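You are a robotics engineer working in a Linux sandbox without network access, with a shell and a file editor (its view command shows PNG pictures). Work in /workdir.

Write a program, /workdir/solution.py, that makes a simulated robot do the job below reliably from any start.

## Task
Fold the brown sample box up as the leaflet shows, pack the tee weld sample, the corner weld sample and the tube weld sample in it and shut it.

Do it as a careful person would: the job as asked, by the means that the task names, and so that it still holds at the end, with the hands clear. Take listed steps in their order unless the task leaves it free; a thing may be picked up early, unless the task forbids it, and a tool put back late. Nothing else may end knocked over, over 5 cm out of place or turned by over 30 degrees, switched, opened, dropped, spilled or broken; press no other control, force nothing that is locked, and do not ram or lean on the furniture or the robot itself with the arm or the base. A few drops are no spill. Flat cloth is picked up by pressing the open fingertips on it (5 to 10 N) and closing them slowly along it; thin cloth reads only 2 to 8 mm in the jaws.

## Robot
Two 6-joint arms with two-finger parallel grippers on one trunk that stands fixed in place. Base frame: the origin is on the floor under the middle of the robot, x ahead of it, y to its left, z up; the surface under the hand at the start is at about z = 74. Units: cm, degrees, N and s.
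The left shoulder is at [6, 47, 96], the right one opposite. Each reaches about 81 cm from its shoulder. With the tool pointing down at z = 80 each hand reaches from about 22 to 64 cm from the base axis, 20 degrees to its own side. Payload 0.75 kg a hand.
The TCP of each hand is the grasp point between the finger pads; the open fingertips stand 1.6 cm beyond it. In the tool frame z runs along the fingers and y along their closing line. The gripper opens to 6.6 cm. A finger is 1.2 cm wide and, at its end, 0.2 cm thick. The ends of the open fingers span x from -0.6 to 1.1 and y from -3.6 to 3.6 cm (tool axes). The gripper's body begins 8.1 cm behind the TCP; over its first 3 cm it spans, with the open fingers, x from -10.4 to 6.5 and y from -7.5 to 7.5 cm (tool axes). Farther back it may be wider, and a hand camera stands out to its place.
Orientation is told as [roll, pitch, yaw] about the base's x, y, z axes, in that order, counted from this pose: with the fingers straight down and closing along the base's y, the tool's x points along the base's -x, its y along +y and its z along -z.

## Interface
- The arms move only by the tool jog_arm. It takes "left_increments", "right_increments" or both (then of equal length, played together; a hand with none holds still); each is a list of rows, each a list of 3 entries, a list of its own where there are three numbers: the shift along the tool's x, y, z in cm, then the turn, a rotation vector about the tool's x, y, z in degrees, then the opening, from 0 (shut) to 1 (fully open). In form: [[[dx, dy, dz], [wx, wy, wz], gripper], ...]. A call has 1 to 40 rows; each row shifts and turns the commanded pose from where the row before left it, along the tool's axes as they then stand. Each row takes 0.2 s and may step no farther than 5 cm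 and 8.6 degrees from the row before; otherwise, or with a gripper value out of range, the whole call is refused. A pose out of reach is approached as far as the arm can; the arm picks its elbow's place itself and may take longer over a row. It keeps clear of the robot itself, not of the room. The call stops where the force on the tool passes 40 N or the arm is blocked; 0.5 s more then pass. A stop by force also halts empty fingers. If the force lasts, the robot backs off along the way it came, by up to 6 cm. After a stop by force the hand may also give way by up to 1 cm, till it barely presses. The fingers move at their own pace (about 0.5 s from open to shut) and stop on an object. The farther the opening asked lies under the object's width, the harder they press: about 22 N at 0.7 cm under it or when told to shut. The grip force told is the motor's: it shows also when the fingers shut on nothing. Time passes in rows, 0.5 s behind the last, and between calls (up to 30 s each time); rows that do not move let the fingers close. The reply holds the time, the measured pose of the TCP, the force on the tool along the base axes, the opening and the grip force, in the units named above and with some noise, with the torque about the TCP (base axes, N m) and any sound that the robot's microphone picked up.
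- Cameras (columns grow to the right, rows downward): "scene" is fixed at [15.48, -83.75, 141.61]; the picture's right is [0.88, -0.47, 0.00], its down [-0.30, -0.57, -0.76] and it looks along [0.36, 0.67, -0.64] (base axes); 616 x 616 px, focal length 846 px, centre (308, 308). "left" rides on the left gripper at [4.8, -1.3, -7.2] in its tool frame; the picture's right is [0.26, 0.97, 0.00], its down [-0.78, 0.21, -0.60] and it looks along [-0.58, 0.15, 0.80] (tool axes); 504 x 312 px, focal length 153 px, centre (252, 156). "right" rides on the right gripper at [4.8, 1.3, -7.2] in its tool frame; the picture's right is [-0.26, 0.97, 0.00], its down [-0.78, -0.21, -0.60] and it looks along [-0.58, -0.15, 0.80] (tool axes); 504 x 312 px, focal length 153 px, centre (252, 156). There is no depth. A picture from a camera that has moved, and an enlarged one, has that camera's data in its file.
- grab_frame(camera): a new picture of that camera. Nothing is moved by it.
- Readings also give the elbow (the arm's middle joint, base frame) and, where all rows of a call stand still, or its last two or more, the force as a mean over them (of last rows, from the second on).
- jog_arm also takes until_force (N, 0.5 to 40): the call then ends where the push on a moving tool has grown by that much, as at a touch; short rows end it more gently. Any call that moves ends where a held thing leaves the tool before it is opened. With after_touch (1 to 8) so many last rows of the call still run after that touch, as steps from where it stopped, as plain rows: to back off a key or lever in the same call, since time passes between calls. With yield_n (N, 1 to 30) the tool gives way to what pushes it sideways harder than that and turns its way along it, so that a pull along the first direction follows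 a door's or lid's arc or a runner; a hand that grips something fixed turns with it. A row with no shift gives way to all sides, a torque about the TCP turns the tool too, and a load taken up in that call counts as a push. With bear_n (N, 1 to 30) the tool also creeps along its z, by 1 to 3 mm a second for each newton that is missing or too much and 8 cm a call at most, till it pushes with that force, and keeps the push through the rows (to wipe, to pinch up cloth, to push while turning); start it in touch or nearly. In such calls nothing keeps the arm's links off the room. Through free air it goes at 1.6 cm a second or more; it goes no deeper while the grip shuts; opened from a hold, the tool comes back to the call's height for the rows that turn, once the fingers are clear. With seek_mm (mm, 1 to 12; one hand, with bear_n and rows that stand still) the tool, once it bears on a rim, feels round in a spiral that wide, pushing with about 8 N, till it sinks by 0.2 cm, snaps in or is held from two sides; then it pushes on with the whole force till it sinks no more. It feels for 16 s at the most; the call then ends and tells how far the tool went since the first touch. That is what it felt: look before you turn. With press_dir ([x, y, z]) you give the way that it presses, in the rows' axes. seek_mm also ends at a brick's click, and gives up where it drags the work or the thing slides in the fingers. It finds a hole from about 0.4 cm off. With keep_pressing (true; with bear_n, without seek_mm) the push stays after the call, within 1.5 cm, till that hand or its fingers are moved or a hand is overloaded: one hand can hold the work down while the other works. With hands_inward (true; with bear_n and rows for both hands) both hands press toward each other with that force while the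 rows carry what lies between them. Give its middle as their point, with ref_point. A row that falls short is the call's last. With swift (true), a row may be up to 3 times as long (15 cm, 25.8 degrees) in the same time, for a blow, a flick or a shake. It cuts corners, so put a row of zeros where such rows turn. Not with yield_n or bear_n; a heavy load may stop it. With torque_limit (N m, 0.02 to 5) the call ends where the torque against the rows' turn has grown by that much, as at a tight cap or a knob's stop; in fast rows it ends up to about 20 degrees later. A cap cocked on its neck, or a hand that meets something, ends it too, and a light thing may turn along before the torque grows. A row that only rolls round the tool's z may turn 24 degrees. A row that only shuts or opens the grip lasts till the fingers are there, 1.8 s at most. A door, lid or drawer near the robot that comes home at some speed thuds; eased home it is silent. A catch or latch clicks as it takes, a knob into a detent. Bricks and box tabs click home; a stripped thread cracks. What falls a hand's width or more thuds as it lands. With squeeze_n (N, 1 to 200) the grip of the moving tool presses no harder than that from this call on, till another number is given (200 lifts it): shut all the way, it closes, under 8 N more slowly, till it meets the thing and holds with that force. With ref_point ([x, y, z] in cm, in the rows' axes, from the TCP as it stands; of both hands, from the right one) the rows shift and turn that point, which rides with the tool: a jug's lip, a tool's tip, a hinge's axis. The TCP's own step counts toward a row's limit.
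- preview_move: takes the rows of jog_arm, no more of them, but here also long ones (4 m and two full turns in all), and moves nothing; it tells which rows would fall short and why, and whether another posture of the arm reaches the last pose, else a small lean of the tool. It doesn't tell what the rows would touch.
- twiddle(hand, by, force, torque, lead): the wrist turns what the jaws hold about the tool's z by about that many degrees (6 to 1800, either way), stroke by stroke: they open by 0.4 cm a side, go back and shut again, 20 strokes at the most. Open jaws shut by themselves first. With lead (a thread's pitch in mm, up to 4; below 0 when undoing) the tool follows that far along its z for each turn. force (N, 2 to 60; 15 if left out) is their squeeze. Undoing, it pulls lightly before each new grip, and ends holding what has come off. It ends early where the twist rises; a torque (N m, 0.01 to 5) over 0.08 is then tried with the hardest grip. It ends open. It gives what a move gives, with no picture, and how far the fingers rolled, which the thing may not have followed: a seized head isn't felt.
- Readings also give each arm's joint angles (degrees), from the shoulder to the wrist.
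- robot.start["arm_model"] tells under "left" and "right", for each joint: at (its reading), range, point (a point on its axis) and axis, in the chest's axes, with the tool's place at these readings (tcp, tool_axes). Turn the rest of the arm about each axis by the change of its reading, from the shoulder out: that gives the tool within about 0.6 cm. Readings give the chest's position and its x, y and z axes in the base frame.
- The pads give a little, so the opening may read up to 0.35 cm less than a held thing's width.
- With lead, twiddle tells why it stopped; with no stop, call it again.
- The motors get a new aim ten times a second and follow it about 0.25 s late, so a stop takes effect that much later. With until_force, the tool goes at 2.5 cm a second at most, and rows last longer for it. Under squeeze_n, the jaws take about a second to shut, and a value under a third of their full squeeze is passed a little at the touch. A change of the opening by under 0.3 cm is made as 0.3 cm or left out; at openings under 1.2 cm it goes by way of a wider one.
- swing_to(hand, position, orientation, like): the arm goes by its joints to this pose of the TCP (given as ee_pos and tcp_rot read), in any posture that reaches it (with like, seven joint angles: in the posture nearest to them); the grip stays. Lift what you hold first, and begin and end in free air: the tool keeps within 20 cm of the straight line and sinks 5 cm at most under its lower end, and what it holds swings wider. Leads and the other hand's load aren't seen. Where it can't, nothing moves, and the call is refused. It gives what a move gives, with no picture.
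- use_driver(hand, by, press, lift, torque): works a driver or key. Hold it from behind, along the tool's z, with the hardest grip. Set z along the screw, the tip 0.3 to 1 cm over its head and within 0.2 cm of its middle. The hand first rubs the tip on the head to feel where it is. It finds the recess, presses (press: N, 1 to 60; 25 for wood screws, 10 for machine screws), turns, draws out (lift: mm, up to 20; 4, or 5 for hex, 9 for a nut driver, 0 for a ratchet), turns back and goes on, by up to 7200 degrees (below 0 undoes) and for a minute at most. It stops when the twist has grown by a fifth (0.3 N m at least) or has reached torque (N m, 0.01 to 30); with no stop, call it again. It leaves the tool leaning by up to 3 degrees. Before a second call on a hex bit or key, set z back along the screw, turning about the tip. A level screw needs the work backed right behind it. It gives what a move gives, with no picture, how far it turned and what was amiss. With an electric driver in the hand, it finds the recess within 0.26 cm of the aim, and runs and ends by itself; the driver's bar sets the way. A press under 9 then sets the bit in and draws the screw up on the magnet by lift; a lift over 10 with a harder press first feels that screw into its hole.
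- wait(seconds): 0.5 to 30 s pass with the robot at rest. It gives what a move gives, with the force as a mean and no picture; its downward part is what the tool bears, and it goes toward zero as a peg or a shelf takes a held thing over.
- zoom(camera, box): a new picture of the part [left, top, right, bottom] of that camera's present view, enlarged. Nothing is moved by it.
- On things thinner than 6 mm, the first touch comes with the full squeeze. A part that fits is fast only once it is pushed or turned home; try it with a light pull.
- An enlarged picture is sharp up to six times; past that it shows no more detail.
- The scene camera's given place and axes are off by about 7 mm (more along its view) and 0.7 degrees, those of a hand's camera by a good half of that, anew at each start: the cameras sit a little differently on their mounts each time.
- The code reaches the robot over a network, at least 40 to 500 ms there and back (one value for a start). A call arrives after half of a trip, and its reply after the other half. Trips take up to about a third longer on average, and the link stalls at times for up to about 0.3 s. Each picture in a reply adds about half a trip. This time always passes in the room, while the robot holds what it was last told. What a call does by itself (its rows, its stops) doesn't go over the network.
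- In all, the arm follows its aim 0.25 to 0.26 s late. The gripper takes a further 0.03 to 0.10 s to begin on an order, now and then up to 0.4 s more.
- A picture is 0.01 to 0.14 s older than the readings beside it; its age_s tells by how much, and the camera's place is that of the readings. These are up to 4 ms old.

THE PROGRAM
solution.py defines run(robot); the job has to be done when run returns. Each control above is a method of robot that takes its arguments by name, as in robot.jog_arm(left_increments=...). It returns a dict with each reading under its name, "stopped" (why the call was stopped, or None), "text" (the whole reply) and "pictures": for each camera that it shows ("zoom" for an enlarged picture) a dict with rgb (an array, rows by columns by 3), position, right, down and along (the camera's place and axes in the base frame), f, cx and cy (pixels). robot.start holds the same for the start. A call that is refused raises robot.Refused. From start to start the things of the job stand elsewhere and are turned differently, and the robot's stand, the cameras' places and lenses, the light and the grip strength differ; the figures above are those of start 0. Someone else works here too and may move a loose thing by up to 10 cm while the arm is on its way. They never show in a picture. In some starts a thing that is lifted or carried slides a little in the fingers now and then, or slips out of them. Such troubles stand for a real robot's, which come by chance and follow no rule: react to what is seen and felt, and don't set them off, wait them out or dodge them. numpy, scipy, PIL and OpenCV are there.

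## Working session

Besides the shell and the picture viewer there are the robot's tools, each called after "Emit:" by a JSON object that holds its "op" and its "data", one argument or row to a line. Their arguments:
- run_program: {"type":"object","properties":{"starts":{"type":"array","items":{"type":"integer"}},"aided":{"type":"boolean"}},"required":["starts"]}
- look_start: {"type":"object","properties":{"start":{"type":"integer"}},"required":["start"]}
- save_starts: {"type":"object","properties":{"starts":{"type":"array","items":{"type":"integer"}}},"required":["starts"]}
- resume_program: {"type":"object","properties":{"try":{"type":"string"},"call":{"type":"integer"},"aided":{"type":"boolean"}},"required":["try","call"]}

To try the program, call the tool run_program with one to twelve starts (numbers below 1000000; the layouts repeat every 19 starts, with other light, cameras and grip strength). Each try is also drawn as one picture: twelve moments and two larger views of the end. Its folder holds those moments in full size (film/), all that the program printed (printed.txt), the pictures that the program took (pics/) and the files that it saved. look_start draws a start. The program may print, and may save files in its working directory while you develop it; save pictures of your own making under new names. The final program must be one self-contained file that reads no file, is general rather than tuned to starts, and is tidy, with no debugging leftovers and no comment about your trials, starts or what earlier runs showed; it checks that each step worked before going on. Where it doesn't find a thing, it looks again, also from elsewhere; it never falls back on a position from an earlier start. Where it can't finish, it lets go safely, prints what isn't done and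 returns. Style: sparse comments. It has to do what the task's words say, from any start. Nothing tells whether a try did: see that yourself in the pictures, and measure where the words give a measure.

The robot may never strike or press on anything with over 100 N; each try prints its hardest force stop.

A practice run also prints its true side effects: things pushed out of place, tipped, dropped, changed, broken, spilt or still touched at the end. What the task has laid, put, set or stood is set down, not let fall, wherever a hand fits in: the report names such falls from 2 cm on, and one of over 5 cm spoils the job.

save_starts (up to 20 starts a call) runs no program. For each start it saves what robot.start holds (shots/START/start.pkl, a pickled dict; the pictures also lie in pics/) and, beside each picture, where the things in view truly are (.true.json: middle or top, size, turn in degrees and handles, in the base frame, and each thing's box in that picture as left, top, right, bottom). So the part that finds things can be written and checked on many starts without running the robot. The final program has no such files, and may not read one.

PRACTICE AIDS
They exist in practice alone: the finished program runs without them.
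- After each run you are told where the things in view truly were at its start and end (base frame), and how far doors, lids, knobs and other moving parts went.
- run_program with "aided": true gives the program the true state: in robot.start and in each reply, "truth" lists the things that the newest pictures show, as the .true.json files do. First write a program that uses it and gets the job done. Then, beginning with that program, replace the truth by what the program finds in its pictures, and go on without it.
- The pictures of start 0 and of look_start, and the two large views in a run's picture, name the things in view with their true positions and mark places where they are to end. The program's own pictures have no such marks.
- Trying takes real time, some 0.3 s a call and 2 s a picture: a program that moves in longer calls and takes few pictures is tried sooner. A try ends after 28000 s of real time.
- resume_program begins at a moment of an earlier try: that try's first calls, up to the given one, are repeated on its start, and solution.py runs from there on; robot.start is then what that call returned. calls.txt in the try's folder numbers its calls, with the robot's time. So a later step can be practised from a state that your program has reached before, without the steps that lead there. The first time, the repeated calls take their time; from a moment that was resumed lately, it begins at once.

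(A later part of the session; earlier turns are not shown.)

Emit:
{"op": "run_program", "data": {
  "starts": [38,39,43,45,46,47,48,49,55,56],
  "aided": true
}}

```text
start 38: the program ran to its end; ended at 630 s after 403 calls; force stops 0; side effects: none; picture: runs/095_start38/film.png
truly, at the start (base frame, cm): brown sample box middle [51.7, -21.9, 74.1], turned 146.0 degrees; tee weld sample middle [28.5, -13.5, 75.0], turned 110.0 degrees; corner weld sample middle [38.0, 8.0, 75.0], turned 0.0 degrees; tube weld sample middle [26.1, -36.3, 75.0], turned -33.0 degrees; brown sample box right side middle [42.5, -15.7, 74.1], turned to 0.0 degrees (shut 90.0, open 0.0); brown sample box right front ear middle [46.8, -9.3, 74.1], turned to -0.0 degrees (shut 90.0, open 0.0); brown sample box right back ear middle [38.3, -22.0, 74.1], turned to 0.0 degrees (shut 90.0, open 0.0); brown sample box right lid wing middle [35.0, -28.7, 74.1], turned to 0.0 degrees (shut 90.0, open 0.0); brown sample box lid flap middle [39.8, -39.7, 74.1], turned to 0.0 degrees (shut 90.0, open 0.0); brown sample box lid middle [43.5, -34.1, 74.1], turned to -0.0 degrees (shut 90.0, open 0.0); brown sample box back wall middle [47.4, -28.2, 74.1], turned to -0.0 degrees (shut 90.0, open 0.0); brown sample box front wall middle [56.0, -15.6, 74.1], turned to -0.0 degrees (shut 90.0, open 0.0); brown sample box wall top middle [57.2, -13.7, 74.1], turned to -0.0 degrees (shut 90.0, open 0.0); brown sample box inner wall middle [58.5, -11.8, 74.1], turned to 0.0 degrees (shut 90.0, open 0.0); brown sample box left lid wing middle [51.7, -40.0, 74.1], turned to 0.0 degrees (shut 90.0, open 0.0); brown sample box left back ear middle [56.7, -34.4, 74.1], turned to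 0.0 degrees (shut 90.0, open 0.0)
truly, at the end (base frame, cm): brown sample box middle [42.0, -0.9, 74.2], turned -53.0 degrees; tee weld sample middle [37.0, -48.9, 75.0], turned 110.0 degrees; brown sample box inside top [42.2, -0.8, 74.3], turned -53.0 degrees; tube weld sample middle [26.1, -36.3, 75.0], turned -33.0 degrees; brown sample box left side middle [36.6, 6.4, 76.1], turned to 89.7 degrees (shut 90.0, open 0.0); brown sample box left front ear middle [33.6, 1.2, 76.1], turned to 84.7 degrees (shut 90.0, open 0.0); brown sample box left back ear middle [41.9, 7.7, 76.1], turned to 97.9 degrees (shut 90.0, open 0.0); brown sample box front wall middle [35.9, -5.5, 74.2], turned to 0.7 degrees (shut 90.0, open 0.0); brown sample box back wall middle [48.2, 3.7, 74.2], turned to -0.1 degrees (shut 90.0, open 0.0); brown sample box wall top middle [34.1, -6.9, 74.2], turned to 1.2 degrees (shut 90.0, open 0.0); brown sample box inner wall middle [32.3, -8.2, 74.3], turned to 1.3 degrees (shut 90.0, open 0.0); brown sample box right front ear middle [41.8, -9.7, 76.2], turned to 86.1 degrees (shut 90.0, open 0.0); brown sample box left lid wing middle [48.0, 16.1, 74.2], turned to 0.3 degrees (shut 90.0, open 0.0); brown sample box right back ear middle [50.3, -3.6, 76.2], turned to 96.9 degrees (shut 90.0, open 0.0); brown sample box right side middle [47.6, -8.4, 76.1], turned to 86.1 degrees (shut 90.0, open 0.0); brown sample box lid middle [53.8, 7.9, 74.2], turned to 0.0 degrees (shut 90.0, open 0.0)
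truly, parts that move: brown sample box right side turns from 90 (shut) to 0 (open) degrees: 0 at the start, -0.1 to 158.2 on the way, 86.1 at the end; brown sample box right front ear turns from 90 (shut) to 0 (open) degrees: -0 at the start, -70.1 to 163.9 on the way, 86.1 at the end; brown sample box right back ear turns from 90 (shut) to 0 (open) degrees: 0 at the start, -70 to 172 on the way, 96.9 at the end; brown sample box right lid wing turns from 90 (shut) to 0 (open) degrees: 0 at the start, 0 to 0.4 on the way, 0.3 at the end; brown sample box lid flap turns from 90 (shut) to 0 (open) degrees: 0 at the start, 0 to 0.3 on the way, 0.3 at the end; brown sample box lid turns from 90 (shut) to 0 (open) degrees: -0 at the start, -0.1 to 0.6 on the way, 0 at the end; brown sample box back wall turns from 90 (shut) to 0 (open) degrees: -0 at the start, -0.6 to 4 on the way, -0.1 at the end; brown sample box front wall turns from 90 (shut) to 0 (open) degrees: -0 at the start, -0.2 to 12.8 on the way, 0.7 at the end

start 39: the program ran to its end; ended at 569 s after 395 calls; force stops 1, the hardest at 46 N; side effects: none; picture: runs/095_start39/film.png
truly, at the start (base frame, cm): brown sample box middle [37.8, 7.5, 74.1], turned -41.0 degrees; tee weld sample middle [42.0, 33.8, 75.0], turned -104.0 degrees; brown sample box inside top [37.9, 7.7, 74.3], turned -41.0 degrees; corner weld sample middle [32.4, 24.4, 75.0], turned 0.0 degrees; tube weld sample middle [49.0, -17.0, 75.0], turned 41.0 degrees; sample box leaflet middle [61.2, 42.3, 87.3], turned -31.0 degrees; brown sample box left lid wing middle [40.0, 25.5, 74.1], turned to 0.0 degrees (shut 90.0, open 0.0); brown sample box lid flap middle [51.8, 23.7, 74.1], turned to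 0.0 degrees (shut 90.0, open 0.0); brown sample box lid middle [47.5, 18.6, 74.1], turned to -0.0 degrees (shut 90.0, open 0.0); brown sample box left back ear middle [34.4, 20.5, 74.1], turned to 0.0 degrees (shut 90.0, open 0.0); brown sample box back wall middle [42.8, 13.3, 74.1], turned to -0.0 degrees (shut 90.0, open 0.0); brown sample box inner wall middle [29.8, -1.6, 74.1], turned to 0.0 degrees (shut 90.0, open 0.0); brown sample box wall top middle [31.3, 0.1, 74.1], turned to -0.0 degrees (shut 90.0, open 0.0); brown sample box front wall middle [32.8, 1.8, 74.1], turned to -0.0 degrees (shut 90.0, open 0.0); brown sample box right lid wing middle [55.2, 12.2, 74.1], turned to 0.0 degrees (shut 90.0, open 0.0); brown sample box left side middle [29.4, 14.8, 74.1], turned to 0.0 degrees (shut 90.0, open 0.0)
truly, at the end (base frame, cm): brown sample box middle [43.7, -3.1, 74.1], turned -33.0 degrees; tee weld sample middle [42.1, 35.6, 75.0], turned -103.0 degrees; brown sample box inside top [43.8, -3.0, 74.3], turned -33.0 degrees; corner weld sample middle [29.6, 28.0, 75.0], turned -1.0 degrees; tube weld sample middle [52.6, -19.0, 75.0], turned 41.0 degrees; brown sample box wall top middle [39.3, -9.8, 77.5], turned to 55.7 degrees (shut 90.0, open 0.0); brown sample box inner wall middle [40.2, -8.5, 79.1], turned to 33.7 degrees (shut 90.0, open 0.0); brown sample box left lid wing middle [43.3, 15.0, 74.2], turned to 0.4 degrees (shut 90.0, open 0.0); brown sample box front wall middle [39.9, -8.9, 75.7], turned to 51.1 degrees (shut 90.0, open 0.0); brown sample box right front ear middle [46.5, -11.3, 76.2], turned to 88.4 degrees (shut 90.0, open 0.0); brown sample box left front ear middle [35.2, -4.0, 76.0], turned to 88.4 degrees (shut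 90.0, open 0.0); brown sample box left back ear middle [40.7, 4.9, 76.0], turned to 95.4 degrees (shut 90.0, open 0.0); brown sample box left side middle [36.1, 1.8, 76.1], turned to 92.3 degrees (shut 90.0, open 0.0); sample box leaflet middle [61.2, 42.3, 87.3], turned -31.0 degrees; brown sample box right side middle [51.5, -8.1, 76.1], turned to 86.6 degrees (shut 90.0, open 0.0); brown sample box lid flap middle [55.3, 14.9, 74.2], turned to 0.4 degrees (shut 90.0, open 0.0)
truly, parts that move: brown sample box left lid wing turns from 90 (shut) to 0 (open) degrees: 0 at the start, 0 to 0.4 on the way, 0.4 at the end; brown sample box lid flap turns from 90 (shut) to 0 (open) degrees: 0 at the start, 0 to 0.4 on the way, 0.4 at the end; brown sample box lid turns from 90 (shut) to 0 (open) degrees: -0 at the start, -0.2 to 2 on the way, 0 at the end; brown sample box left back ear turns from 90 (shut) to 0 (open) degrees: 0 at the start, -69.7 to 172 on the way, 95.4 at the end; brown sample box back wall turns from 90 (shut) to 0 (open) degrees: -0 at the start, -0.1 to 2.3 on the way, -0 at the end; brown sample box inner wall turns from 90 (shut) to 0 (open) degrees: 0 at the start, 0 to 62.2 on the way, 33.7 at the end; brown sample box wall top turns from 90 (shut) to 0 (open) degrees: -0 at the start, -0 to 98.2 on the way, 55.7 at the end; brown sample box front wall turns from 90 (shut) to 0 (open) degrees: -0 at the start, -0.5 to 91.5 on the way, 51.1 at the end

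start 43: the program ran to its end; ended at 740 s after 480 calls; force stops 1, the hardest at 40 N; side effects: none; picture: runs/095_start43/film.png
truly, at the start (base frame, cm): brown sample box middle [47.7, 6.0, 74.1], turned -35.0 degrees; tee weld sample middle [26.9, 12.7, 75.0], turned -14.0 degrees; brown sample box inside top [47.8, 6.1, 74.3], turned -35.0 degrees; corner weld sample middle [32.5, 22.8, 75.0], turned 52.0 degrees; tube weld sample middle [54.0, -20.4, 75.0], turned -80.0 degrees; brown sample box left back ear middle [42.9, 18.5, 74.1], turned to 0.0 degrees (shut 90.0, open 0.0); brown sample box left side middle [38.6, 12.4, 74.1], turned to 0.0 degrees (shut 90.0, open 0.0); brown sample box left lid wing middle [48.0, 24.1, 74.1], turned to 0.0 degrees (shut 90.0, open 0.0); brown sample box left front ear middle [34.2, 6.0, 74.1], turned to -0.0 degrees (shut 90.0, open 0.0); brown sample box back wall middle [52.1, 12.3, 74.1], turned to -0.0 degrees (shut 90.0, open 0.0); brown sample box inner wall middle [40.8, -4.0, 74.1], turned to 0.0 degrees (shut 90.0, open 0.0); brown sample box lid middle [56.1, 18.1, 74.1], turned to -0.0 degrees (shut 90.0, open 0.0); brown sample box wall top middle [42.1, -2.1, 74.1], turned to -0.0 degrees (shut 90.0, open 0.0); brown sample box front wall middle [43.4, -0.3, 74.1], turned to -0.0 degrees (shut 90.0, open 0.0); brown sample box lid flap middle [59.9, 23.6, 74.1], turned to 0.0 degrees (shut 90.0, open 0.0); brown sample box right front ear middle [52.4, -6.7, 74.1], turned to -0.0 degrees (shut 90.0, open 0.0)
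truly, at the end (base frame, cm): brown sample box middle [43.8, 3.6, 74.1], turned -51.0 degrees; tee weld sample middle [27.4, 32.6, 75.0], turned -13.0 degrees; brown sample box inside top [43.9, 3.7, 74.3], turned -51.0 degrees; corner weld sample middle [34.8, 27.5, 75.0], turned 49.0 degrees; tube weld sample middle [54.0, -20.4, 75.0], turned -80.0 degrees; brown sample box left side middle [38.0, 10.6, 76.1], turned to 91.5 degrees (shut 90.0, open 0.0); brown sample box left back ear middle [43.3, 12.1, 76.0], turned to 97.9 degrees (shut 90.0, open 0.0); brown sample box left lid wing middle [48.9, 20.9, 74.2], turned to 0.7 degrees (shut 90.0, open 0.0); brown sample box left front ear middle [35.5, 5.4, 76.0], turned to 91.9 degrees (shut 90.0, open 0.0); brown sample box wall top middle [37.7, -1.4, 77.6], turned to 56.8 degrees (shut 90.0, open 0.0); brown sample box right front ear middle [43.9, -5.0, 76.1], turned to 90.3 degrees (shut 90.0, open 0.0); brown sample box inner wall middle [39.1, -0.2, 78.7], turned to 45.0 degrees (shut 90.0, open 0.0); brown sample box front wall middle [38.5, -0.8, 75.7], turned to 53.3 degrees (shut 90.0, open 0.0); brown sample box back wall middle [49.7, 8.4, 74.2], turned to 0.0 degrees (shut 90.0, open 0.0); brown sample box lid middle [55.1, 12.9, 74.2], turned to -0.0 degrees (shut 90.0, open 0.0); brown sample box right side middle [49.6, -3.5, 76.1], turned to 90.6 degrees (shut 90.0, open 0.0)
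truly, parts that move: brown sample box left back ear turns from 90 (shut) to 0 (open) degrees: 0 at the start, -70.9 to 172 on the way, 97.9 at the end; brown sample box left side turns from 90 (shut) to 0 (open) degrees: 0 at the start, 0 to 158.2 on the way, 91.5 at the end; brown sample box left lid wing turns from 90 (shut) to 0 (open) degrees: 0 at the start, 0 to 0.9 on the way, 0.7 at the end; brown sample box left front ear turns from 90 (shut) to 0 (open) degrees: -0 at the start, -70.9 to 171.4 on the way, 91.9 at the end; brown sample box back wall turns from 90 (shut) to 0 (open) degrees: -0 at the start, -0.3 to 3.2 on the way, 0 at the end; brown sample box inner wall turns from 90 (shut) to 0 (open) degrees: 0 at the start, 0 to 82.5 on the way, 45 at the end; brown sample box lid turns from 90 (shut) to 0 (open) degrees: -0 at the start, -0.2 to 2.6 on the way, -0 at the end; brown sample box wall top turns from 90 (shut) to 0 (open) degrees: -0 at the start, -0 to 98.7 on the way, 56.8 at the end

start 45: the program ran to its end; ended at 1132 s after 846 calls; force stops 2, the hardest at 43 N; side effects: none; picture: runs/095_start45/film.png
truly, at the start (base frame, cm): brown sample box middle [38.4, -0.5, 74.1], turned -80.0 degrees; tee weld sample middle [34.2, 21.3, 75.0], turned 0.0 degrees; brown sample box inside top [38.6, -0.5, 74.3], turned -80.0 degrees; corner weld sample middle [62.2, 21.0, 75.0], turned -143.0 degrees; tube weld sample middle [40.5, -18.0, 75.0], turned -156.0 degrees; brown sample box left back ear middle [43.8, 11.8, 74.1], turned to 0.0 degrees (shut 90.0, open 0.0); brown sample box left side middle [36.4, 10.4, 74.1], turned to 0.0 degrees (shut 90.0, open 0.0); brown sample box left lid wing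 middle [51.3, 12.2, 74.1], turned to 0.0 degrees (shut 90.0, open 0.0); brown sample box left front ear middle [28.8, 9.0, 74.1], turned to -0.0 degrees (shut 90.0, open 0.0); brown sample box right front ear middle [32.8, -12.8, 74.1], turned to -0.0 degrees (shut 90.0, open 0.0); brown sample box inner wall middle [26.5, -2.7, 74.1], turned to -0.0 degrees (shut 90.0, open 0.0); brown sample box wall top middle [28.7, -2.3, 74.1], turned to -0.0 degrees (shut 90.0, open 0.0); brown sample box front wall middle [30.9, -1.9, 74.1], turned to -0.0 degrees (shut 90.0, open 0.0); brown sample box right side middle [40.5, -11.4, 74.1], turned to 0.0 degrees (shut 90.0, open 0.0); brown sample box back wall middle [45.9, 0.9, 74.1], turned to -0.0 degrees (shut 90.0, open 0.0); brown sample box lid middle [52.9, 2.2, 74.1], turned to -0.0 degrees (shut 90.0, open 0.0)
truly, at the end (base frame, cm): brown sample box middle [32.5, -1.7, 74.1], turned -35.0 degrees; brown sample box inside top [32.6, -1.6, 74.3], turned -35.0 degrees; brown sample box wall top middle [29.4, -6.1, 78.1], turned to 80.7 degrees (shut 90.0, open 0.0); brown sample box front wall middle [29.2, -6.4, 76.1], turned to 89.3 degrees (shut 90.0, open 0.0); brown sample box inner wall middle [29.6, -5.8, 76.2], turned to 98.1 degrees (shut 90.0, open 0.0); brown sample box right side middle [39.9, -7.0, 76.1], turned to 91.2 degrees (shut 90.0, open 0.0); brown sample box right lid wing middle [39.8, -6.2, 76.3], turned to 97.1 degrees (shut 90.0, open 0.0); brown sample box left side middle [25.1, 3.5, 76.1], turned to 91.5 degrees (shut 90.0, open 0.0); brown sample box lid middle [32.9, -1.2, 77.7], turned to 96.5 degrees (shut 90.0, open 0.0); brown sample box back wall middle [35.8, 3.0, 76.1],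 turned to 87.1 degrees (shut 90.0, open 0.0); brown sample box right back ear middle [41.2, -1.4, 76.0], turned to 89.3 degrees (shut 90.0, open 0.0)
truly, parts that move: brown sample box left back ear turns from 90 (shut) to 0 (open) degrees: 0 at the start, -68 to 172 on the way, 95.3 at the end; brown sample box left side turns from 90 (shut) to 0 (open) degrees: 0 at the start, 0 to 157.2 on the way, 91.5 at the end; brown sample box left lid wing turns from 90 (shut) to 0 (open) degrees: 0 at the start, 0 to 170.1 on the way, 96 at the end; brown sample box left front ear turns from 90 (shut) to 0 (open) degrees: -0 at the start, -68.1 to 169.2 on the way, 89.5 at the end; brown sample box right front ear turns from 90 (shut) to 0 (open) degrees: -0 at the start, -56.8 to 164.1 on the way, 89.5 at the end; brown sample box inner wall turns from 90 (shut) to 0 (open) degrees: -0 at the start, -0 to 110.5 on the way, 98.1 at the end; brown sample box wall top turns from 90 (shut) to 0 (open) degrees: -0 at the start, -0 to 98.8 on the way, 80.7 at the end; brown sample box front wall turns from 90 (shut) to 0 (open) degrees: -0 at the start, -0.3 to 91.8 on the way, 89.3 at the end

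start 46: the program ran to its end; ended at 611 s after 425 calls; force stops 2, the hardest at 45 N; side effects: none; picture: runs/095_start46/film.png
truly, at the start (base frame, cm): brown sample box middle [36.2, -3.8, 74.1], turned -35.0 degrees; tee weld sample middle [39.6, 24.8, 75.0], turned -35.0 degrees; brown sample box inside top [36.3, -3.6, 74.3], turned -35.0 degrees; corner weld sample middle [23.7, 20.0, 75.0], turned 99.0 degrees; tube weld sample middle [62.7, -18.0, 75.0], turned 59.0 degrees; brown sample box left lid wing middle [36.6, 14.3, 74.1], turned to 0.0 degrees (shut 90.0, open 0.0); brown sample box lid flap middle [48.6, 13.7, 74.1], turned to 0.0 degrees (shut 90.0, open 0.0); brown sample box lid middle [44.7, 8.2, 74.1], turned to -0.0 degrees (shut 90.0, open 0.0); sample box leaflet middle [68.1, 24.0, 87.3], turned -33.0 degrees; brown sample box left back ear middle [31.5, 8.8, 74.1], turned to 0.0 degrees (shut 90.0, open 0.0); brown sample box wall top middle [30.4, -11.8, 74.1], turned to -0.0 degrees (shut 90.0, open 0.0); brown sample box inner wall middle [29.1, -13.7, 74.1], turned to -0.0 degrees (shut 90.0, open 0.0); brown sample box front wall middle [31.7, -10.0, 74.1], turned to -0.0 degrees (shut 90.0, open 0.0); brown sample box left front ear middle [22.6, -3.7, 74.1], turned to -0.0 degrees (shut 90.0, open 0.0); brown sample box back wall middle [40.6, 2.5, 74.1], turned to -0.0 degrees (shut 90.0, open 0.0); brown sample box left side middle [27.1, 2.7, 74.1], turned to 0.0 degrees (shut 90.0, open 0.0)
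truly, at the end (base frame, cm): brown sample box middle [45.3, -0.8, 74.1], turned -56.0 degrees; tee weld sample middle [40.2, 30.2, 75.0], turned -35.0 degrees; brown sample box inside top [45.4, -0.7, 74.3], turned -56.0 degrees; corner weld sample middle [23.7, 20.0, 75.0], turned 99.0 degrees; tube weld sample middle [62.7, -18.0, 75.0], turned 59.0 degrees; brown sample box inner wall middle [39.3, -5.0, 79.1], turned to 58.1 degrees (shut 90.0, open 0.0); brown sample box wall top middle [38.3, -5.6, 77.3], turned to 27.3 degrees (shut 90.0, open 0.0); brown sample box right front ear middle [44.7, -9.5, 76.2], turned to 87.8 degrees (shut 90.0, open 0.0); brown sample box left side middle [40.0, 6.9, 76.1], turned to 82.3 degrees (shut 90.0, open 0.0); brown sample box front wall middle [39.5, -4.8, 75.6], turned to 46.1 degrees (shut 90.0, open 0.0); brown sample box left lid wing middle [51.9, 15.9, 75.3], turned to 0.3 degrees (shut 90.0, open 0.0); brown sample box left back ear middle [46.1, 8.6, 76.4], turned to 73.3 degrees (shut 90.0, open 0.0); brown sample box left front ear middle [36.8, 1.9, 76.4], turned to 87.1 degrees (shut 90.0, open 0.0); brown sample box right side middle [50.5, -8.4, 76.1], turned to 87.4 degrees (shut 90.0, open 0.0); brown sample box back wall middle [51.6, 3.5, 74.4], turned to 8.1 degrees (shut 90.0, open 0.0); brown sample box right back ear middle [53.9, -3.5, 76.2], turned to 83.3 degrees (shut 90.0, open 0.0)
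truly, parts that move: brown sample box left lid wing turns from 90 (shut) to 0 (open) degrees: 0 at the start, 0 to 0.3 on the way, 0.3 at the end; brown sample box lid flap turns from 90 (shut) to 0 (open) degrees: 0 at the start, 0 to 0.3 on the way, 0.3 at the end; brown sample box lid turns from 90 (shut) to 0 (open) degrees: -0 at the start, -0.3 to 2.1 on the way, 2.1 at the end; brown sample box left back ear turns from 90 (shut) to 0 (open) degrees: 0 at the start, -69.1 to 172 on the way, 73.3 at the end; brown sample box wall top turns from 90 (shut) to 0 (open) degrees: -0 at the start, -0 to 97.5 on the way, 27.3 at the end; brown sample box inner wall turns from 90 (shut) to 0 (open) degrees: -0 at the start, -0 to 111.8 on the way, 58.1 at the end; brown sample box front wall turns from 90 (shut) to 0 (open) degrees: -0 at the start, -1.2 to 91.5 on the way, 46.1 at the end; brown sample box left front ear turns from 90 (shut) to 0 (open) degrees: -0 at the start, -69.2 to 164.4 on the way, 87.1 at the end

start 47: the program ran to its end; ended at 1560 s after 1043 calls; force stops 3, the hardest at 44 N; side effects: none; picture: runs/095_start47/film.png
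truly, at the start (base frame, cm): brown sample box middle [44.8, -20.1, 74.1], turned 95.0 degrees; tee weld sample middle [27.0, -5.0, 75.0], turned 18.0 degrees; brown sample box inside top [44.6, -20.1, 74.3], turned 95.0 degrees; corner weld sample middle [36.0, 11.4, 75.0], turned -135.0 degrees; tube weld sample middle [27.6, -45.2, 75.0], turned -143.0 degrees; brown sample box right lid wing middle [29.0, -11.3, 74.1], turned to 0.0 degrees (shut 90.0, open 0.0); brown sample box right back ear middle [36.3, -9.7, 74.1], turned to 0.0 degrees (shut 90.0, open 0.0); brown sample box right side middle [43.9, -9.1, 74.1], turned to 0.0 degrees (shut 90.0, open 0.0); brown sample box lid middle [30.1, -21.4, 74.1], turned to -0.0 degrees (shut 90.0, open 0.0); brown sample box back wall middle [37.2, -20.8, 74.1], turned to -0.0 degrees (shut 90.0, open 0.0); brown sample box lid flap middle [23.5, -21.9, 74.1], turned to 0.0 degrees (shut 90.0, open 0.0); brown sample box right front ear middle [51.6, -8.4, 74.1], turned to -0.0 degrees (shut 90.0, open 0.0); brown sample box left back ear middle [38.2, -31.8, 74.1], turned to 0.0 degrees (shut 90.0, open 0.0); brown sample box left side middle [45.7, -31.2, 74.1], turned to 0.0 degrees (shut 90.0, open 0.0); brown sample box left lid wing middle [30.7, -31.5, 74.1], turned to 0.0 degrees (shut 90.0, open 0.0); brown sample box left front ear middle [53.4, -30.5, 74.1], turned to -0.0 degrees (shut 90.0, open 0.0)
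truly, at the end (base frame, cm): brown sample box middle [34.4, -2.0, 74.1], turned -36.0 degrees; brown sample box inside top [34.5, -1.9, 74.3], turned -36.0 degrees; brown sample box wall top middle [31.2, -6.3, 78.1], turned to 80.6 degrees (shut 90.0, open 0.0); brown sample box front wall middle [31.0, -6.6, 76.1], turned to 89.3 degrees (shut 90.0, open 0.0); brown sample box inner wall middle [31.4, -6.0, 76.2], turned to 98.2 degrees (shut 90.0, open 0.0); brown sample box left lid wing middle [27.8, 3.5, 76.5], turned to 95.1 degrees (shut 90.0, open 0.0); brown sample box left side middle [27.0, 3.4, 76.1], turned to 90.9 degrees (shut 90.0, open 0.0); brown sample box right side middle [41.7, -7.4, 76.1], turned to 90.9 degrees (shut 90.0, open 0.0); brown sample box right lid wing middle [41.5, -6.6, 76.5], turned to 98.0 degrees (shut 90.0, open 0.0); brown sample box lid middle [34.8, -1.4, 77.9], turned to 95.1 degrees (shut 90.0, open 0.0); brown sample box back wall middle [37.8, 2.6, 76.1], turned to 86.9 degrees (shut 90.0, open 0.0)
truly, parts that move: brown sample box right lid wing turns from 90 (shut) to 0 (open) degrees: 0 at the start, -0.1 to 172 on the way, 98 at the end; brown sample box right back ear turns from 90 (shut) to 0 (open) degrees: 0 at the start, -65.7 to 172 on the way, 89.3 at the end; brown sample box right side turns from 90 (shut) to 0 (open) degrees: 0 at the start, 0 to 155.5 on the way, 90.9 at the end; brown sample box lid turns from 90 (shut) to 0 (open) degrees: -0 at the start, -3 to 95.1 on the way, 95.1 at the end; brown sample box back wall turns from 90 (shut) to 0 (open) degrees: -0 at the start, -1 to 91 on the way, 86.9 at the end; brown sample box lid flap turns from 90 (shut) to 0 (open) degrees: 0 at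 the start, 0 to 113.9 on the way, 84.3 at the end; brown sample box right front ear turns from 90 (shut) to 0 (open) degrees: -0 at the start, -65.7 to 164.9 on the way, 89.5 at the end; brown sample box left back ear turns from 90 (shut) to 0 (open) degrees: 0 at the start, -72.2 to 172 on the way, 89.2 at the end

start 48: the program ran to its end; ended at 512 s after 330 calls; force stops 0; side effects: none; picture: runs/095_start48/film.png
truly, at the start (base frame, cm): brown sample box middle [40.6, 12.9, 74.1], turned -64.0 degrees; tee weld sample middle [35.9, 34.5, 75.0], turned 124.0 degrees; brown sample box inside top [40.7, 13.0, 74.3], turned -64.0 degrees; corner weld sample middle [24.6, 31.6, 75.0], turned -96.0 degrees; tube weld sample middle [52.8, -5.5, 75.0], turned -95.0 degrees; brown sample box right front ear middle [38.4, -0.5, 74.1], turned to -0.0 degrees (shut 90.0, open 0.0); brown sample box inner wall middle [29.6, 7.6, 74.1], turned to 0.0 degrees (shut 90.0, open 0.0); brown sample box wall top middle [31.6, 8.6, 74.1], turned to -0.0 degrees (shut 90.0, open 0.0); brown sample box front wall middle [33.7, 9.6, 74.1], turned to -0.0 degrees (shut 90.0, open 0.0); brown sample box right side middle [45.4, 2.9, 74.1], turned to 0.0 degrees (shut 90.0, open 0.0); brown sample box right back ear middle [52.2, 6.2, 74.1], turned to 0.0 degrees (shut 90.0, open 0.0); sample box leaflet middle [62.1, 42.7, 87.3], turned -39.0 degrees; brown sample box left front ear middle [28.8, 19.5, 74.1], turned to -0.0 degrees (shut 90.0, open 0.0); brown sample box back wall middle [47.4, 16.2, 74.1], turned to -0.0 degrees (shut 90.0, open 0.0); brown sample box left back ear middle [42.5, 26.2, 74.1], turned to 0.0 degrees (shut 90.0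, open 0.0); brown sample box left lid wing middle [49.7, 28.5, 74.1], turned to 0.0 degrees (shut 90.0, open 0.0)
truly, at the end (base frame, cm): brown sample box middle [42.7, -1.3, 74.1], turned -56.0 degrees; tee weld sample middle [35.9, 34.5, 75.0], turned 124.0 degrees; brown sample box inside top [42.8, -1.2, 74.3], turned -56.0 degrees; corner weld sample middle [24.6, 31.6, 75.0], turned -96.0 degrees; tube weld sample middle [59.3, -20.6, 75.0], turned -97.0 degrees; brown sample box left side middle [37.6, 6.3, 76.1], turned to 90.0 degrees (shut 90.0, open 0.0); brown sample box left front ear middle [32.2, 1.1, 76.1], turned to 33.2 degrees (shut 90.0, open 0.0); brown sample box left back ear middle [43.1, 7.3, 76.1], turned to 95.6 degrees (shut 90.0, open 0.0); brown sample box front wall middle [36.3, -5.6, 74.2], turned to 0.7 degrees (shut 90.0, open 0.0); brown sample box back wall middle [49.0, 2.9, 74.2], turned to 0.0 degrees (shut 90.0, open 0.0); brown sample box wall top middle [34.4, -6.8, 74.2], turned to 1.1 degrees (shut 90.0, open 0.0); brown sample box inner wall middle [32.5, -8.1, 74.3], turned to 1.2 degrees (shut 90.0, open 0.0); brown sample box right front ear middle [41.9, -10.1, 76.3], turned to 86.2 degrees (shut 90.0, open 0.0); brown sample box left lid wing middle [49.5, 15.4, 74.2], turned to 0.4 degrees (shut 90.0, open 0.0); brown sample box right back ear middle [50.8, -4.5, 76.3], turned to 97.0 degrees (shut 90.0, open 0.0); brown sample box right side middle [47.8, -9.1, 76.1], turned to 84.9 degrees (shut 90.0, open 0.0)
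truly, parts that move: brown sample box right front ear turns from 90 (shut) to 0 (open) degrees: -0 at the start, -52.1 to 165.4 on the way, 86.2 at the end; brown sample box inner wall turns from 90 (shut) to 0 (open) degrees: 0 at the start, 0 to 1.4 on the way, 1.2 at the end; brown sample box wall top turns from 90 (shut) to 0 (open) degrees: -0 at the start, -0 to 1.2 on the way, 1.1 at the end; brown sample box front wall turns from 90 (shut) to 0 (open) degrees: -0 at the start, -0.1 to 8.1 on the way, 0.7 at the end; brown sample box right side turns from 90 (shut) to 0 (open) degrees: 0 at the start, -0.1 to 152.3 on the way, 84.9 at the end; brown sample box right back ear turns from 90 (shut) to 0 (open) degrees: 0 at the start, -52 to 172 on the way, 97 at the end; brown sample box left front ear turns from 90 (shut) to 0 (open) degrees: -0 at the start, -72.4 to 68.2 on the way, 33.2 at the end; brown sample box back wall turns from 90 (shut) to 0 (open) degrees: -0 at the start, -3.2 to 6.5 on the way, 0 at the end

start 49: the program ran to its end; ended at 961 s after 642 calls; force stops 2, the hardest at 42 N; side effects: none; picture: runs/095_start49/film.png
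truly, at the start (base frame, cm): brown sample box middle [37.9, 10.3, 74.1], turned -56.0 degrees; tee weld sample middle [35.7, 30.4, 75.0], turned 58.0 degrees; brown sample box inside top [38.0, 10.4, 74.3], turned -56.0 degrees; corner weld sample middle [25.5, 32.5, 75.0], turned -79.0 degrees; tube weld sample middle [52.6, -7.6, 75.0], turned 123.0 degrees; brown sample box right front ear middle [37.6, -3.2, 74.1], turned to -0.0 degrees (shut 90.0, open 0.0); brown sample box wall top middle [29.6, 4.8, 74.1], turned to -0.0 degrees (shut 90.0, open 0.0); brown sample box front wall middle [31.5, 6.1, 74.1], turned to -0.0 degrees (shut 90.0, open 0.0); brown sample box inner wall middle [27.7, 3.6, 74.1], turned to 0.0 degrees (shut 90.0, open 0.0); brown sample box right side middle [44.0, 1.1, 74.1], turned to 0.0 degrees (shut 90.0, open 0.0); brown sample box right back ear middle [50.3, 5.3, 74.1], turned to 0.0 degrees (shut 90.0, open 0.0); brown sample box left lid wing middle [44.7, 27.1, 74.1], turned to 0.0 degrees (shut 90.0, open 0.0); brown sample box back wall middle [44.2, 14.6, 74.1], turned to -0.0 degrees (shut 90.0, open 0.0); brown sample box left back ear middle [38.0, 23.7, 74.1], turned to 0.0 degrees (shut 90.0, open 0.0); brown sample box left front ear middle [25.3, 15.3, 74.1], turned to -0.0 degrees (shut 90.0, open 0.0); brown sample box left side middle [31.7, 19.6, 74.1], turned to 0.0 degrees (shut 90.0, open 0.0)
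truly, at the end (base frame, cm): brown sample box middle [32.9, -2.5, 74.1], turned -35.0 degrees; brown sample box inside top [33.0, -2.3, 74.3], turned -35.0 degrees; brown sample box wall top middle [29.8, -6.9, 78.1], turned to 80.2 degrees (shut 90.0, open 0.0); brown sample box front wall middle [29.6, -7.1, 76.1], turned to 89.3 degrees (shut 90.0, open 0.0); brown sample box inner wall middle [30.1, -6.5, 76.3], turned to 98.6 degrees (shut 90.0, open 0.0); brown sample box lid flap middle [30.3, -6.2, 75.9], turned to 82.8 degrees (shut 90.0, open 0.0); brown sample box right side middle [40.3, -7.7, 76.1], turned to 91.8 degrees (shut 90.0, open 0.0); brown sample box right lid wing middle [40.2, -7.0, 76.3], turned to 96.6 degrees (shut 90.0, open 0.0); brown sample box left side middle [25.5, 2.8, 76.1], turned to 92.0 degrees (shut 90.0, open 0.0); brown sample box lid middle [33.3, -1.9, 77.7], turned to 96.6 degrees (shut 90.0, open 0.0); brown sample box back wall middle [36.3, 2.2, 76.1], turned to 87.1 degrees (shut 90.0, open 0.0); sample box leaflet middle [69.9, 34.8, 87.3], turned -38.0 degrees
truly, parts that move: brown sample box right front ear turns from 90 (shut) to 0 (open) degrees: -0 at the start, -72.6 to 165.9 on the way, 89.5 at the end; brown sample box wall top turns from 90 (shut) to 0 (open) degrees: -0 at the start, -0 to 99 on the way, 80.2 at the end; brown sample box front wall turns from 90 (shut) to 0 (open) degrees: -0 at the start, -0.5 to 91.4 on the way, 89.3 at the end; brown sample box inner wall turns from 90 (shut) to 0 (open) degrees: 0 at the start, 0 to 110.2 on the way, 98.6 at the end; brown sample box right side turns from 90 (shut) to 0 (open) degrees: 0 at the start, -0.2 to 159 on the way, 91.8 at the end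; brown sample box right back ear turns from 90 (shut) to 0 (open) degrees: 0 at the start, -72.5 to 171.7 on the way, 89.3 at the end; brown sample box left lid wing turns from 90 (shut) to 0 (open) degrees: 0 at the start, 0 to 168.7 on the way, 95 at the end; brown sample box back wall turns from 90 (shut) to 0 (open) degrees: -0 at the start, -0.1 to 90.7 on the way, 87.1 at the end

start 55: the program ran to its end; ended at 782 s after 596 calls; force stops 1, the hardest at 42 N; side effects: none; picture: runs/095_start55/film.png
truly, at the start (base frame, cm): brown sample box middle [41.0, 4.3, 74.1], turned -63.0 degrees; tee weld sample middle [35.3, 31.4, 75.0], turned -142.0 degrees; brown sample box inside top [41.2, 4.4, 74.3], turned -63.0 degrees; corner weld sample middle [29.1, 25.3, 75.0], turned -23.0 degrees; tube weld sample middle [61.0, -7.0, 75.0], turned 22.0 degrees; brown sample box inner wall middle [30.2, -1.2, 74.1], turned to 0.0 degrees (shut 90.0, open 0.0); sample box leaflet middle [57.4, 48.3, 87.3], turned -51.0 degrees; brown sample box wall top middle [32.2, -0.2, 74.1], turned to -0.0 degrees (shut 90.0, open 0.0); brown sample box left back ear middle [42.7, 17.6, 74.1], turned to 0.0 degrees (shut 90.0, open 0.0); brown sample box front wall middle [34.2, 0.9, 74.1], turned to -0.0 degrees (shut 90.0, open 0.0); brown sample box right front ear middle [39.2, -9.1, 74.1], turned to -0.0 degrees (shut 90.0, open 0.0); brown sample box left lid wing middle [49.8, 20.1, 74.1], turned to 0.0 degrees (shut 90.0, open 0.0); brown sample box left side middle [36.0, 14.2, 74.1], turned to 0.0 degrees (shut 90.0, open 0.0); brown sample box right side middle [46.1, -5.6, 74.1], turned to 0.0 degrees (shut 90.0, open 0.0);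 brown sample box left front ear middle [29.1, 10.7, 74.1], turned to -0.0 degrees (shut 90.0, open 0.0); brown sample box back wall middle [47.8, 7.8, 74.1], turned to -0.0 degrees (shut 90.0, open 0.0)
truly, at the end (base frame, cm): brown sample box middle [46.8, -3.0, 74.2], turned -45.0 degrees; tee weld sample middle [35.3, 31.4, 75.0], turned -142.0 degrees; brown sample box inside top [46.9, -2.9, 74.3], turned -45.0 degrees; corner weld sample middle [29.1, 25.3, 75.0], turned -23.0 degrees; tube weld sample middle [55.6, -18.8, 75.0], turned -40.0 degrees; brown sample box wall top middle [41.1, -8.7, 77.5], turned to 57.4 degrees (shut 90.0, open 0.0); brown sample box inner wall middle [42.2, -7.6, 79.1], turned to 29.9 degrees (shut 90.0, open 0.0); brown sample box front wall middle [41.9, -7.9, 75.7], turned to 51.2 degrees (shut 90.0, open 0.0); brown sample box right front ear middle [47.7, -11.5, 76.0], turned to 89.2 degrees (shut 90.0, open 0.0); brown sample box left lid wing middle [50.1, 14.7, 74.2], turned to 0.4 degrees (shut 90.0, open 0.0); sample box leaflet middle [57.4, 48.3, 87.3], turned -51.0 degrees; brown sample box left front ear middle [38.2, -2.1, 76.0], turned to 88.9 degrees (shut 90.0, open 0.0); brown sample box left side middle [40.3, 3.4, 76.1], turned to 92.3 degrees (shut 90.0, open 0.0); brown sample box left back ear middle [45.4, 5.4, 76.0], turned to 97.0 degrees (shut 90.0, open 0.0); brown sample box right side middle [53.2, -9.4, 76.1], turned to 92.2 degrees (shut 90.0, open 0.0); brown sample box right back ear middle [55.3, -4.1, 76.0], turned to 90.6 degrees (shut 90.0, open 0.0)
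truly, parts that move: brown sample box inner wall turns from 90 (shut) to 0 (open) degrees: 0 at the start, 0 to 54.8 on the way, 29.9 at the end; brown sample box wall top turns from 90 (shut) to 0 (open) degrees: -0 at the start, -0 to 99.2 on the way, 57.4 at the end; brown sample box left back ear turns from 90 (shut) to 0 (open) degrees: 0 at the start, -68.6 to 172 on the way, 97 at the end; brown sample box front wall turns from 90 (shut) to 0 (open) degrees: -0 at the start, -0.4 to 91.7 on the way, 51.2 at the end; brown sample box right front ear turns from 90 (shut) to 0 (open) degrees: -0 at the start, -61.9 to 166 on the way, 89.2 at the end; brown sample box left lid wing turns from 90 (shut) to 0 (open) degrees: 0 at the start, 0 to 0.4 on the way, 0.4 at the end; brown sample box left side turns from 90 (shut) to 0 (open) degrees: 0 at the start, 0 to 157.3 on the way, 92.3 at the end; brown sample box right side turns from 90 (shut) to 0 (open) degrees: 0 at the start, -0.1 to 155.2 on the way, 92.2 at the end

start 56: the program ran to its end; ended at 708 s after 409 calls; force stops 3, the hardest at 42 N; side effects: none; picture: runs/095_start56/film.png
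truly, at the start (base frame, cm): brown sample box middle [45.4, 10.1, 74.1], turned -32.0 degrees; tee weld sample middle [32.9, 24.6, 75.0], turned -150.0 degrees; brown sample box inside top [45.5, 10.3, 74.3], turned -32.0 degrees; corner weld sample middle [36.7, 33.1, 75.0], turned -38.0 degrees; tube weld sample middle [59.5, -7.3, 75.0], turned 172.0 degrees; brown sample box inner wall middle [38.9, -0.2, 74.1], turned to 0.0 degrees (shut 90.0, open 0.0); brown sample box wall top middle [40.1, 1.7, 74.1], turned to -0.0 degrees (shut 90.0, open 0.0); brown sample box front wall middle [41.4, 3.7, 74.1], turned to -0.0 degrees (shut 90.0, open 0.0); brown sample box left front ear middle [31.9, 9.5, 74.1], turned to -0.0 degrees (shut 90.0, open 0.0); brown sample box right front ear middle [50.7, -2.3, 74.1], turned to -0.0 degrees (shut 90.0, open 0.0); brown sample box left side middle [36.0, 16.1, 74.1], turned to 0.0 degrees (shut 90.0, open 0.0); brown sample box right side middle [54.8, 4.2, 74.1], turned to 0.0 degrees (shut 90.0, open 0.0); brown sample box left back ear middle [40.1, 22.4, 74.1], turned to 0.0 degrees (shut 90.0, open 0.0); brown sample box back wall middle [49.5, 16.6, 74.1], turned to -0.0 degrees (shut 90.0, open 0.0); brown sample box left lid wing middle [44.9, 28.2, 74.1], turned to 0.0 degrees (shut 90.0, open 0.0); brown sample box right back ear middle [58.8, 10.6, 74.1], turned to 0.0 degrees (shut 90.0, open 0.0)
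truly, at the end (base frame, cm): brown sample box middle [44.2, 5.5, 74.1], turned -47.0 degrees; tee weld sample middle [28.1, 30.2, 75.0], turned -151.0 degrees; brown sample box inside top [44.3, 5.6, 74.3], turned -47.0 degrees; corner weld sample middle [36.7, 33.1, 75.0], turned -38.0 degrees; tube weld sample middle [60.5, -14.6, 75.0], turned 173.0 degrees; brown sample box left side middle [37.9, 12.1, 76.1], turned to 91.8 degrees (shut 90.0, open 0.0); brown sample box left back ear middle [43.0, 13.9, 76.0], turned to 100.0 degrees (shut 90.0, open 0.0); brown sample box left lid wing middle [48.1, 23.1, 74.2], turned to 0.4 degrees (shut 90.0, open 0.0); brown sample box left front ear middle [35.7, 6.6, 76.0], turned to 89.9 degrees (shut 90.0, open 0.0); brown sample box inner wall middle [39.8, 1.3, 78.8], turned to 43.7 degrees (shut 90.0, open 0.0); brown sample box back wall middle [49.7, 10.7, 74.2], turned to 0.1 degrees (shut 90.0, open 0.0); brown sample box wall top middle [38.4, 0.0, 77.6], turned to 57.1 degrees (shut 90.0, open 0.0); brown sample box lid middle [54.8, 15.6, 74.2], turned to -0.1 degrees (shut 90.0, open 0.0); brown sample box right front ear middle [44.9, -3.2, 76.2], turned to 89.1 degrees (shut 90.0, open 0.0); brown sample box front wall middle [39.2, 0.8, 75.7], turned to 53.2 degrees (shut 90.0, open 0.0); brown sample box lid flap middle [59.7, 20.2, 74.2], turned to 0.3 degrees (shut 90.0, open 0.0)
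truly, parts that move: brown sample box inner wall turns from 90 (shut) to 0 (open) degrees: 0 at the start, 0 to 80.7 on the way, 43.7 at the end; brown sample box wall top turns from 90 (shut) to 0 (open) degrees: -0 at the start, -0 to 98.4 on the way, 57.1 at the end; brown sample box front wall turns from 90 (shut) to 0 (open) degrees: -0 at the start, -0.1 to 91.7 on the way, 53.2 at the end; brown sample box left front ear turns from 90 (shut) to 0 (open) degrees: -0 at the start, -71.8 to 163.8 on the way, 89.9 at the end; brown sample box right front ear turns from 90 (shut) to 0 (open) degrees: -0 at the start, -57.9 to 166.3 on the way, 89.1 at the end; brown sample box left side turns from 90 (shut) to 0 (open) degrees: 0 at the start, 0 to 158.3 on the way, 91.8 at the end; brown sample box right side turns from 90 (shut) to 0 (open) degrees: 0 at the start, 0 to 154.9 on the way, 87.5 at the end; brown sample box left back ear turns from 90 (shut) to 0 (open) degrees: 0 at the start, -71.7 to 172 on the way, 100 at the end
```

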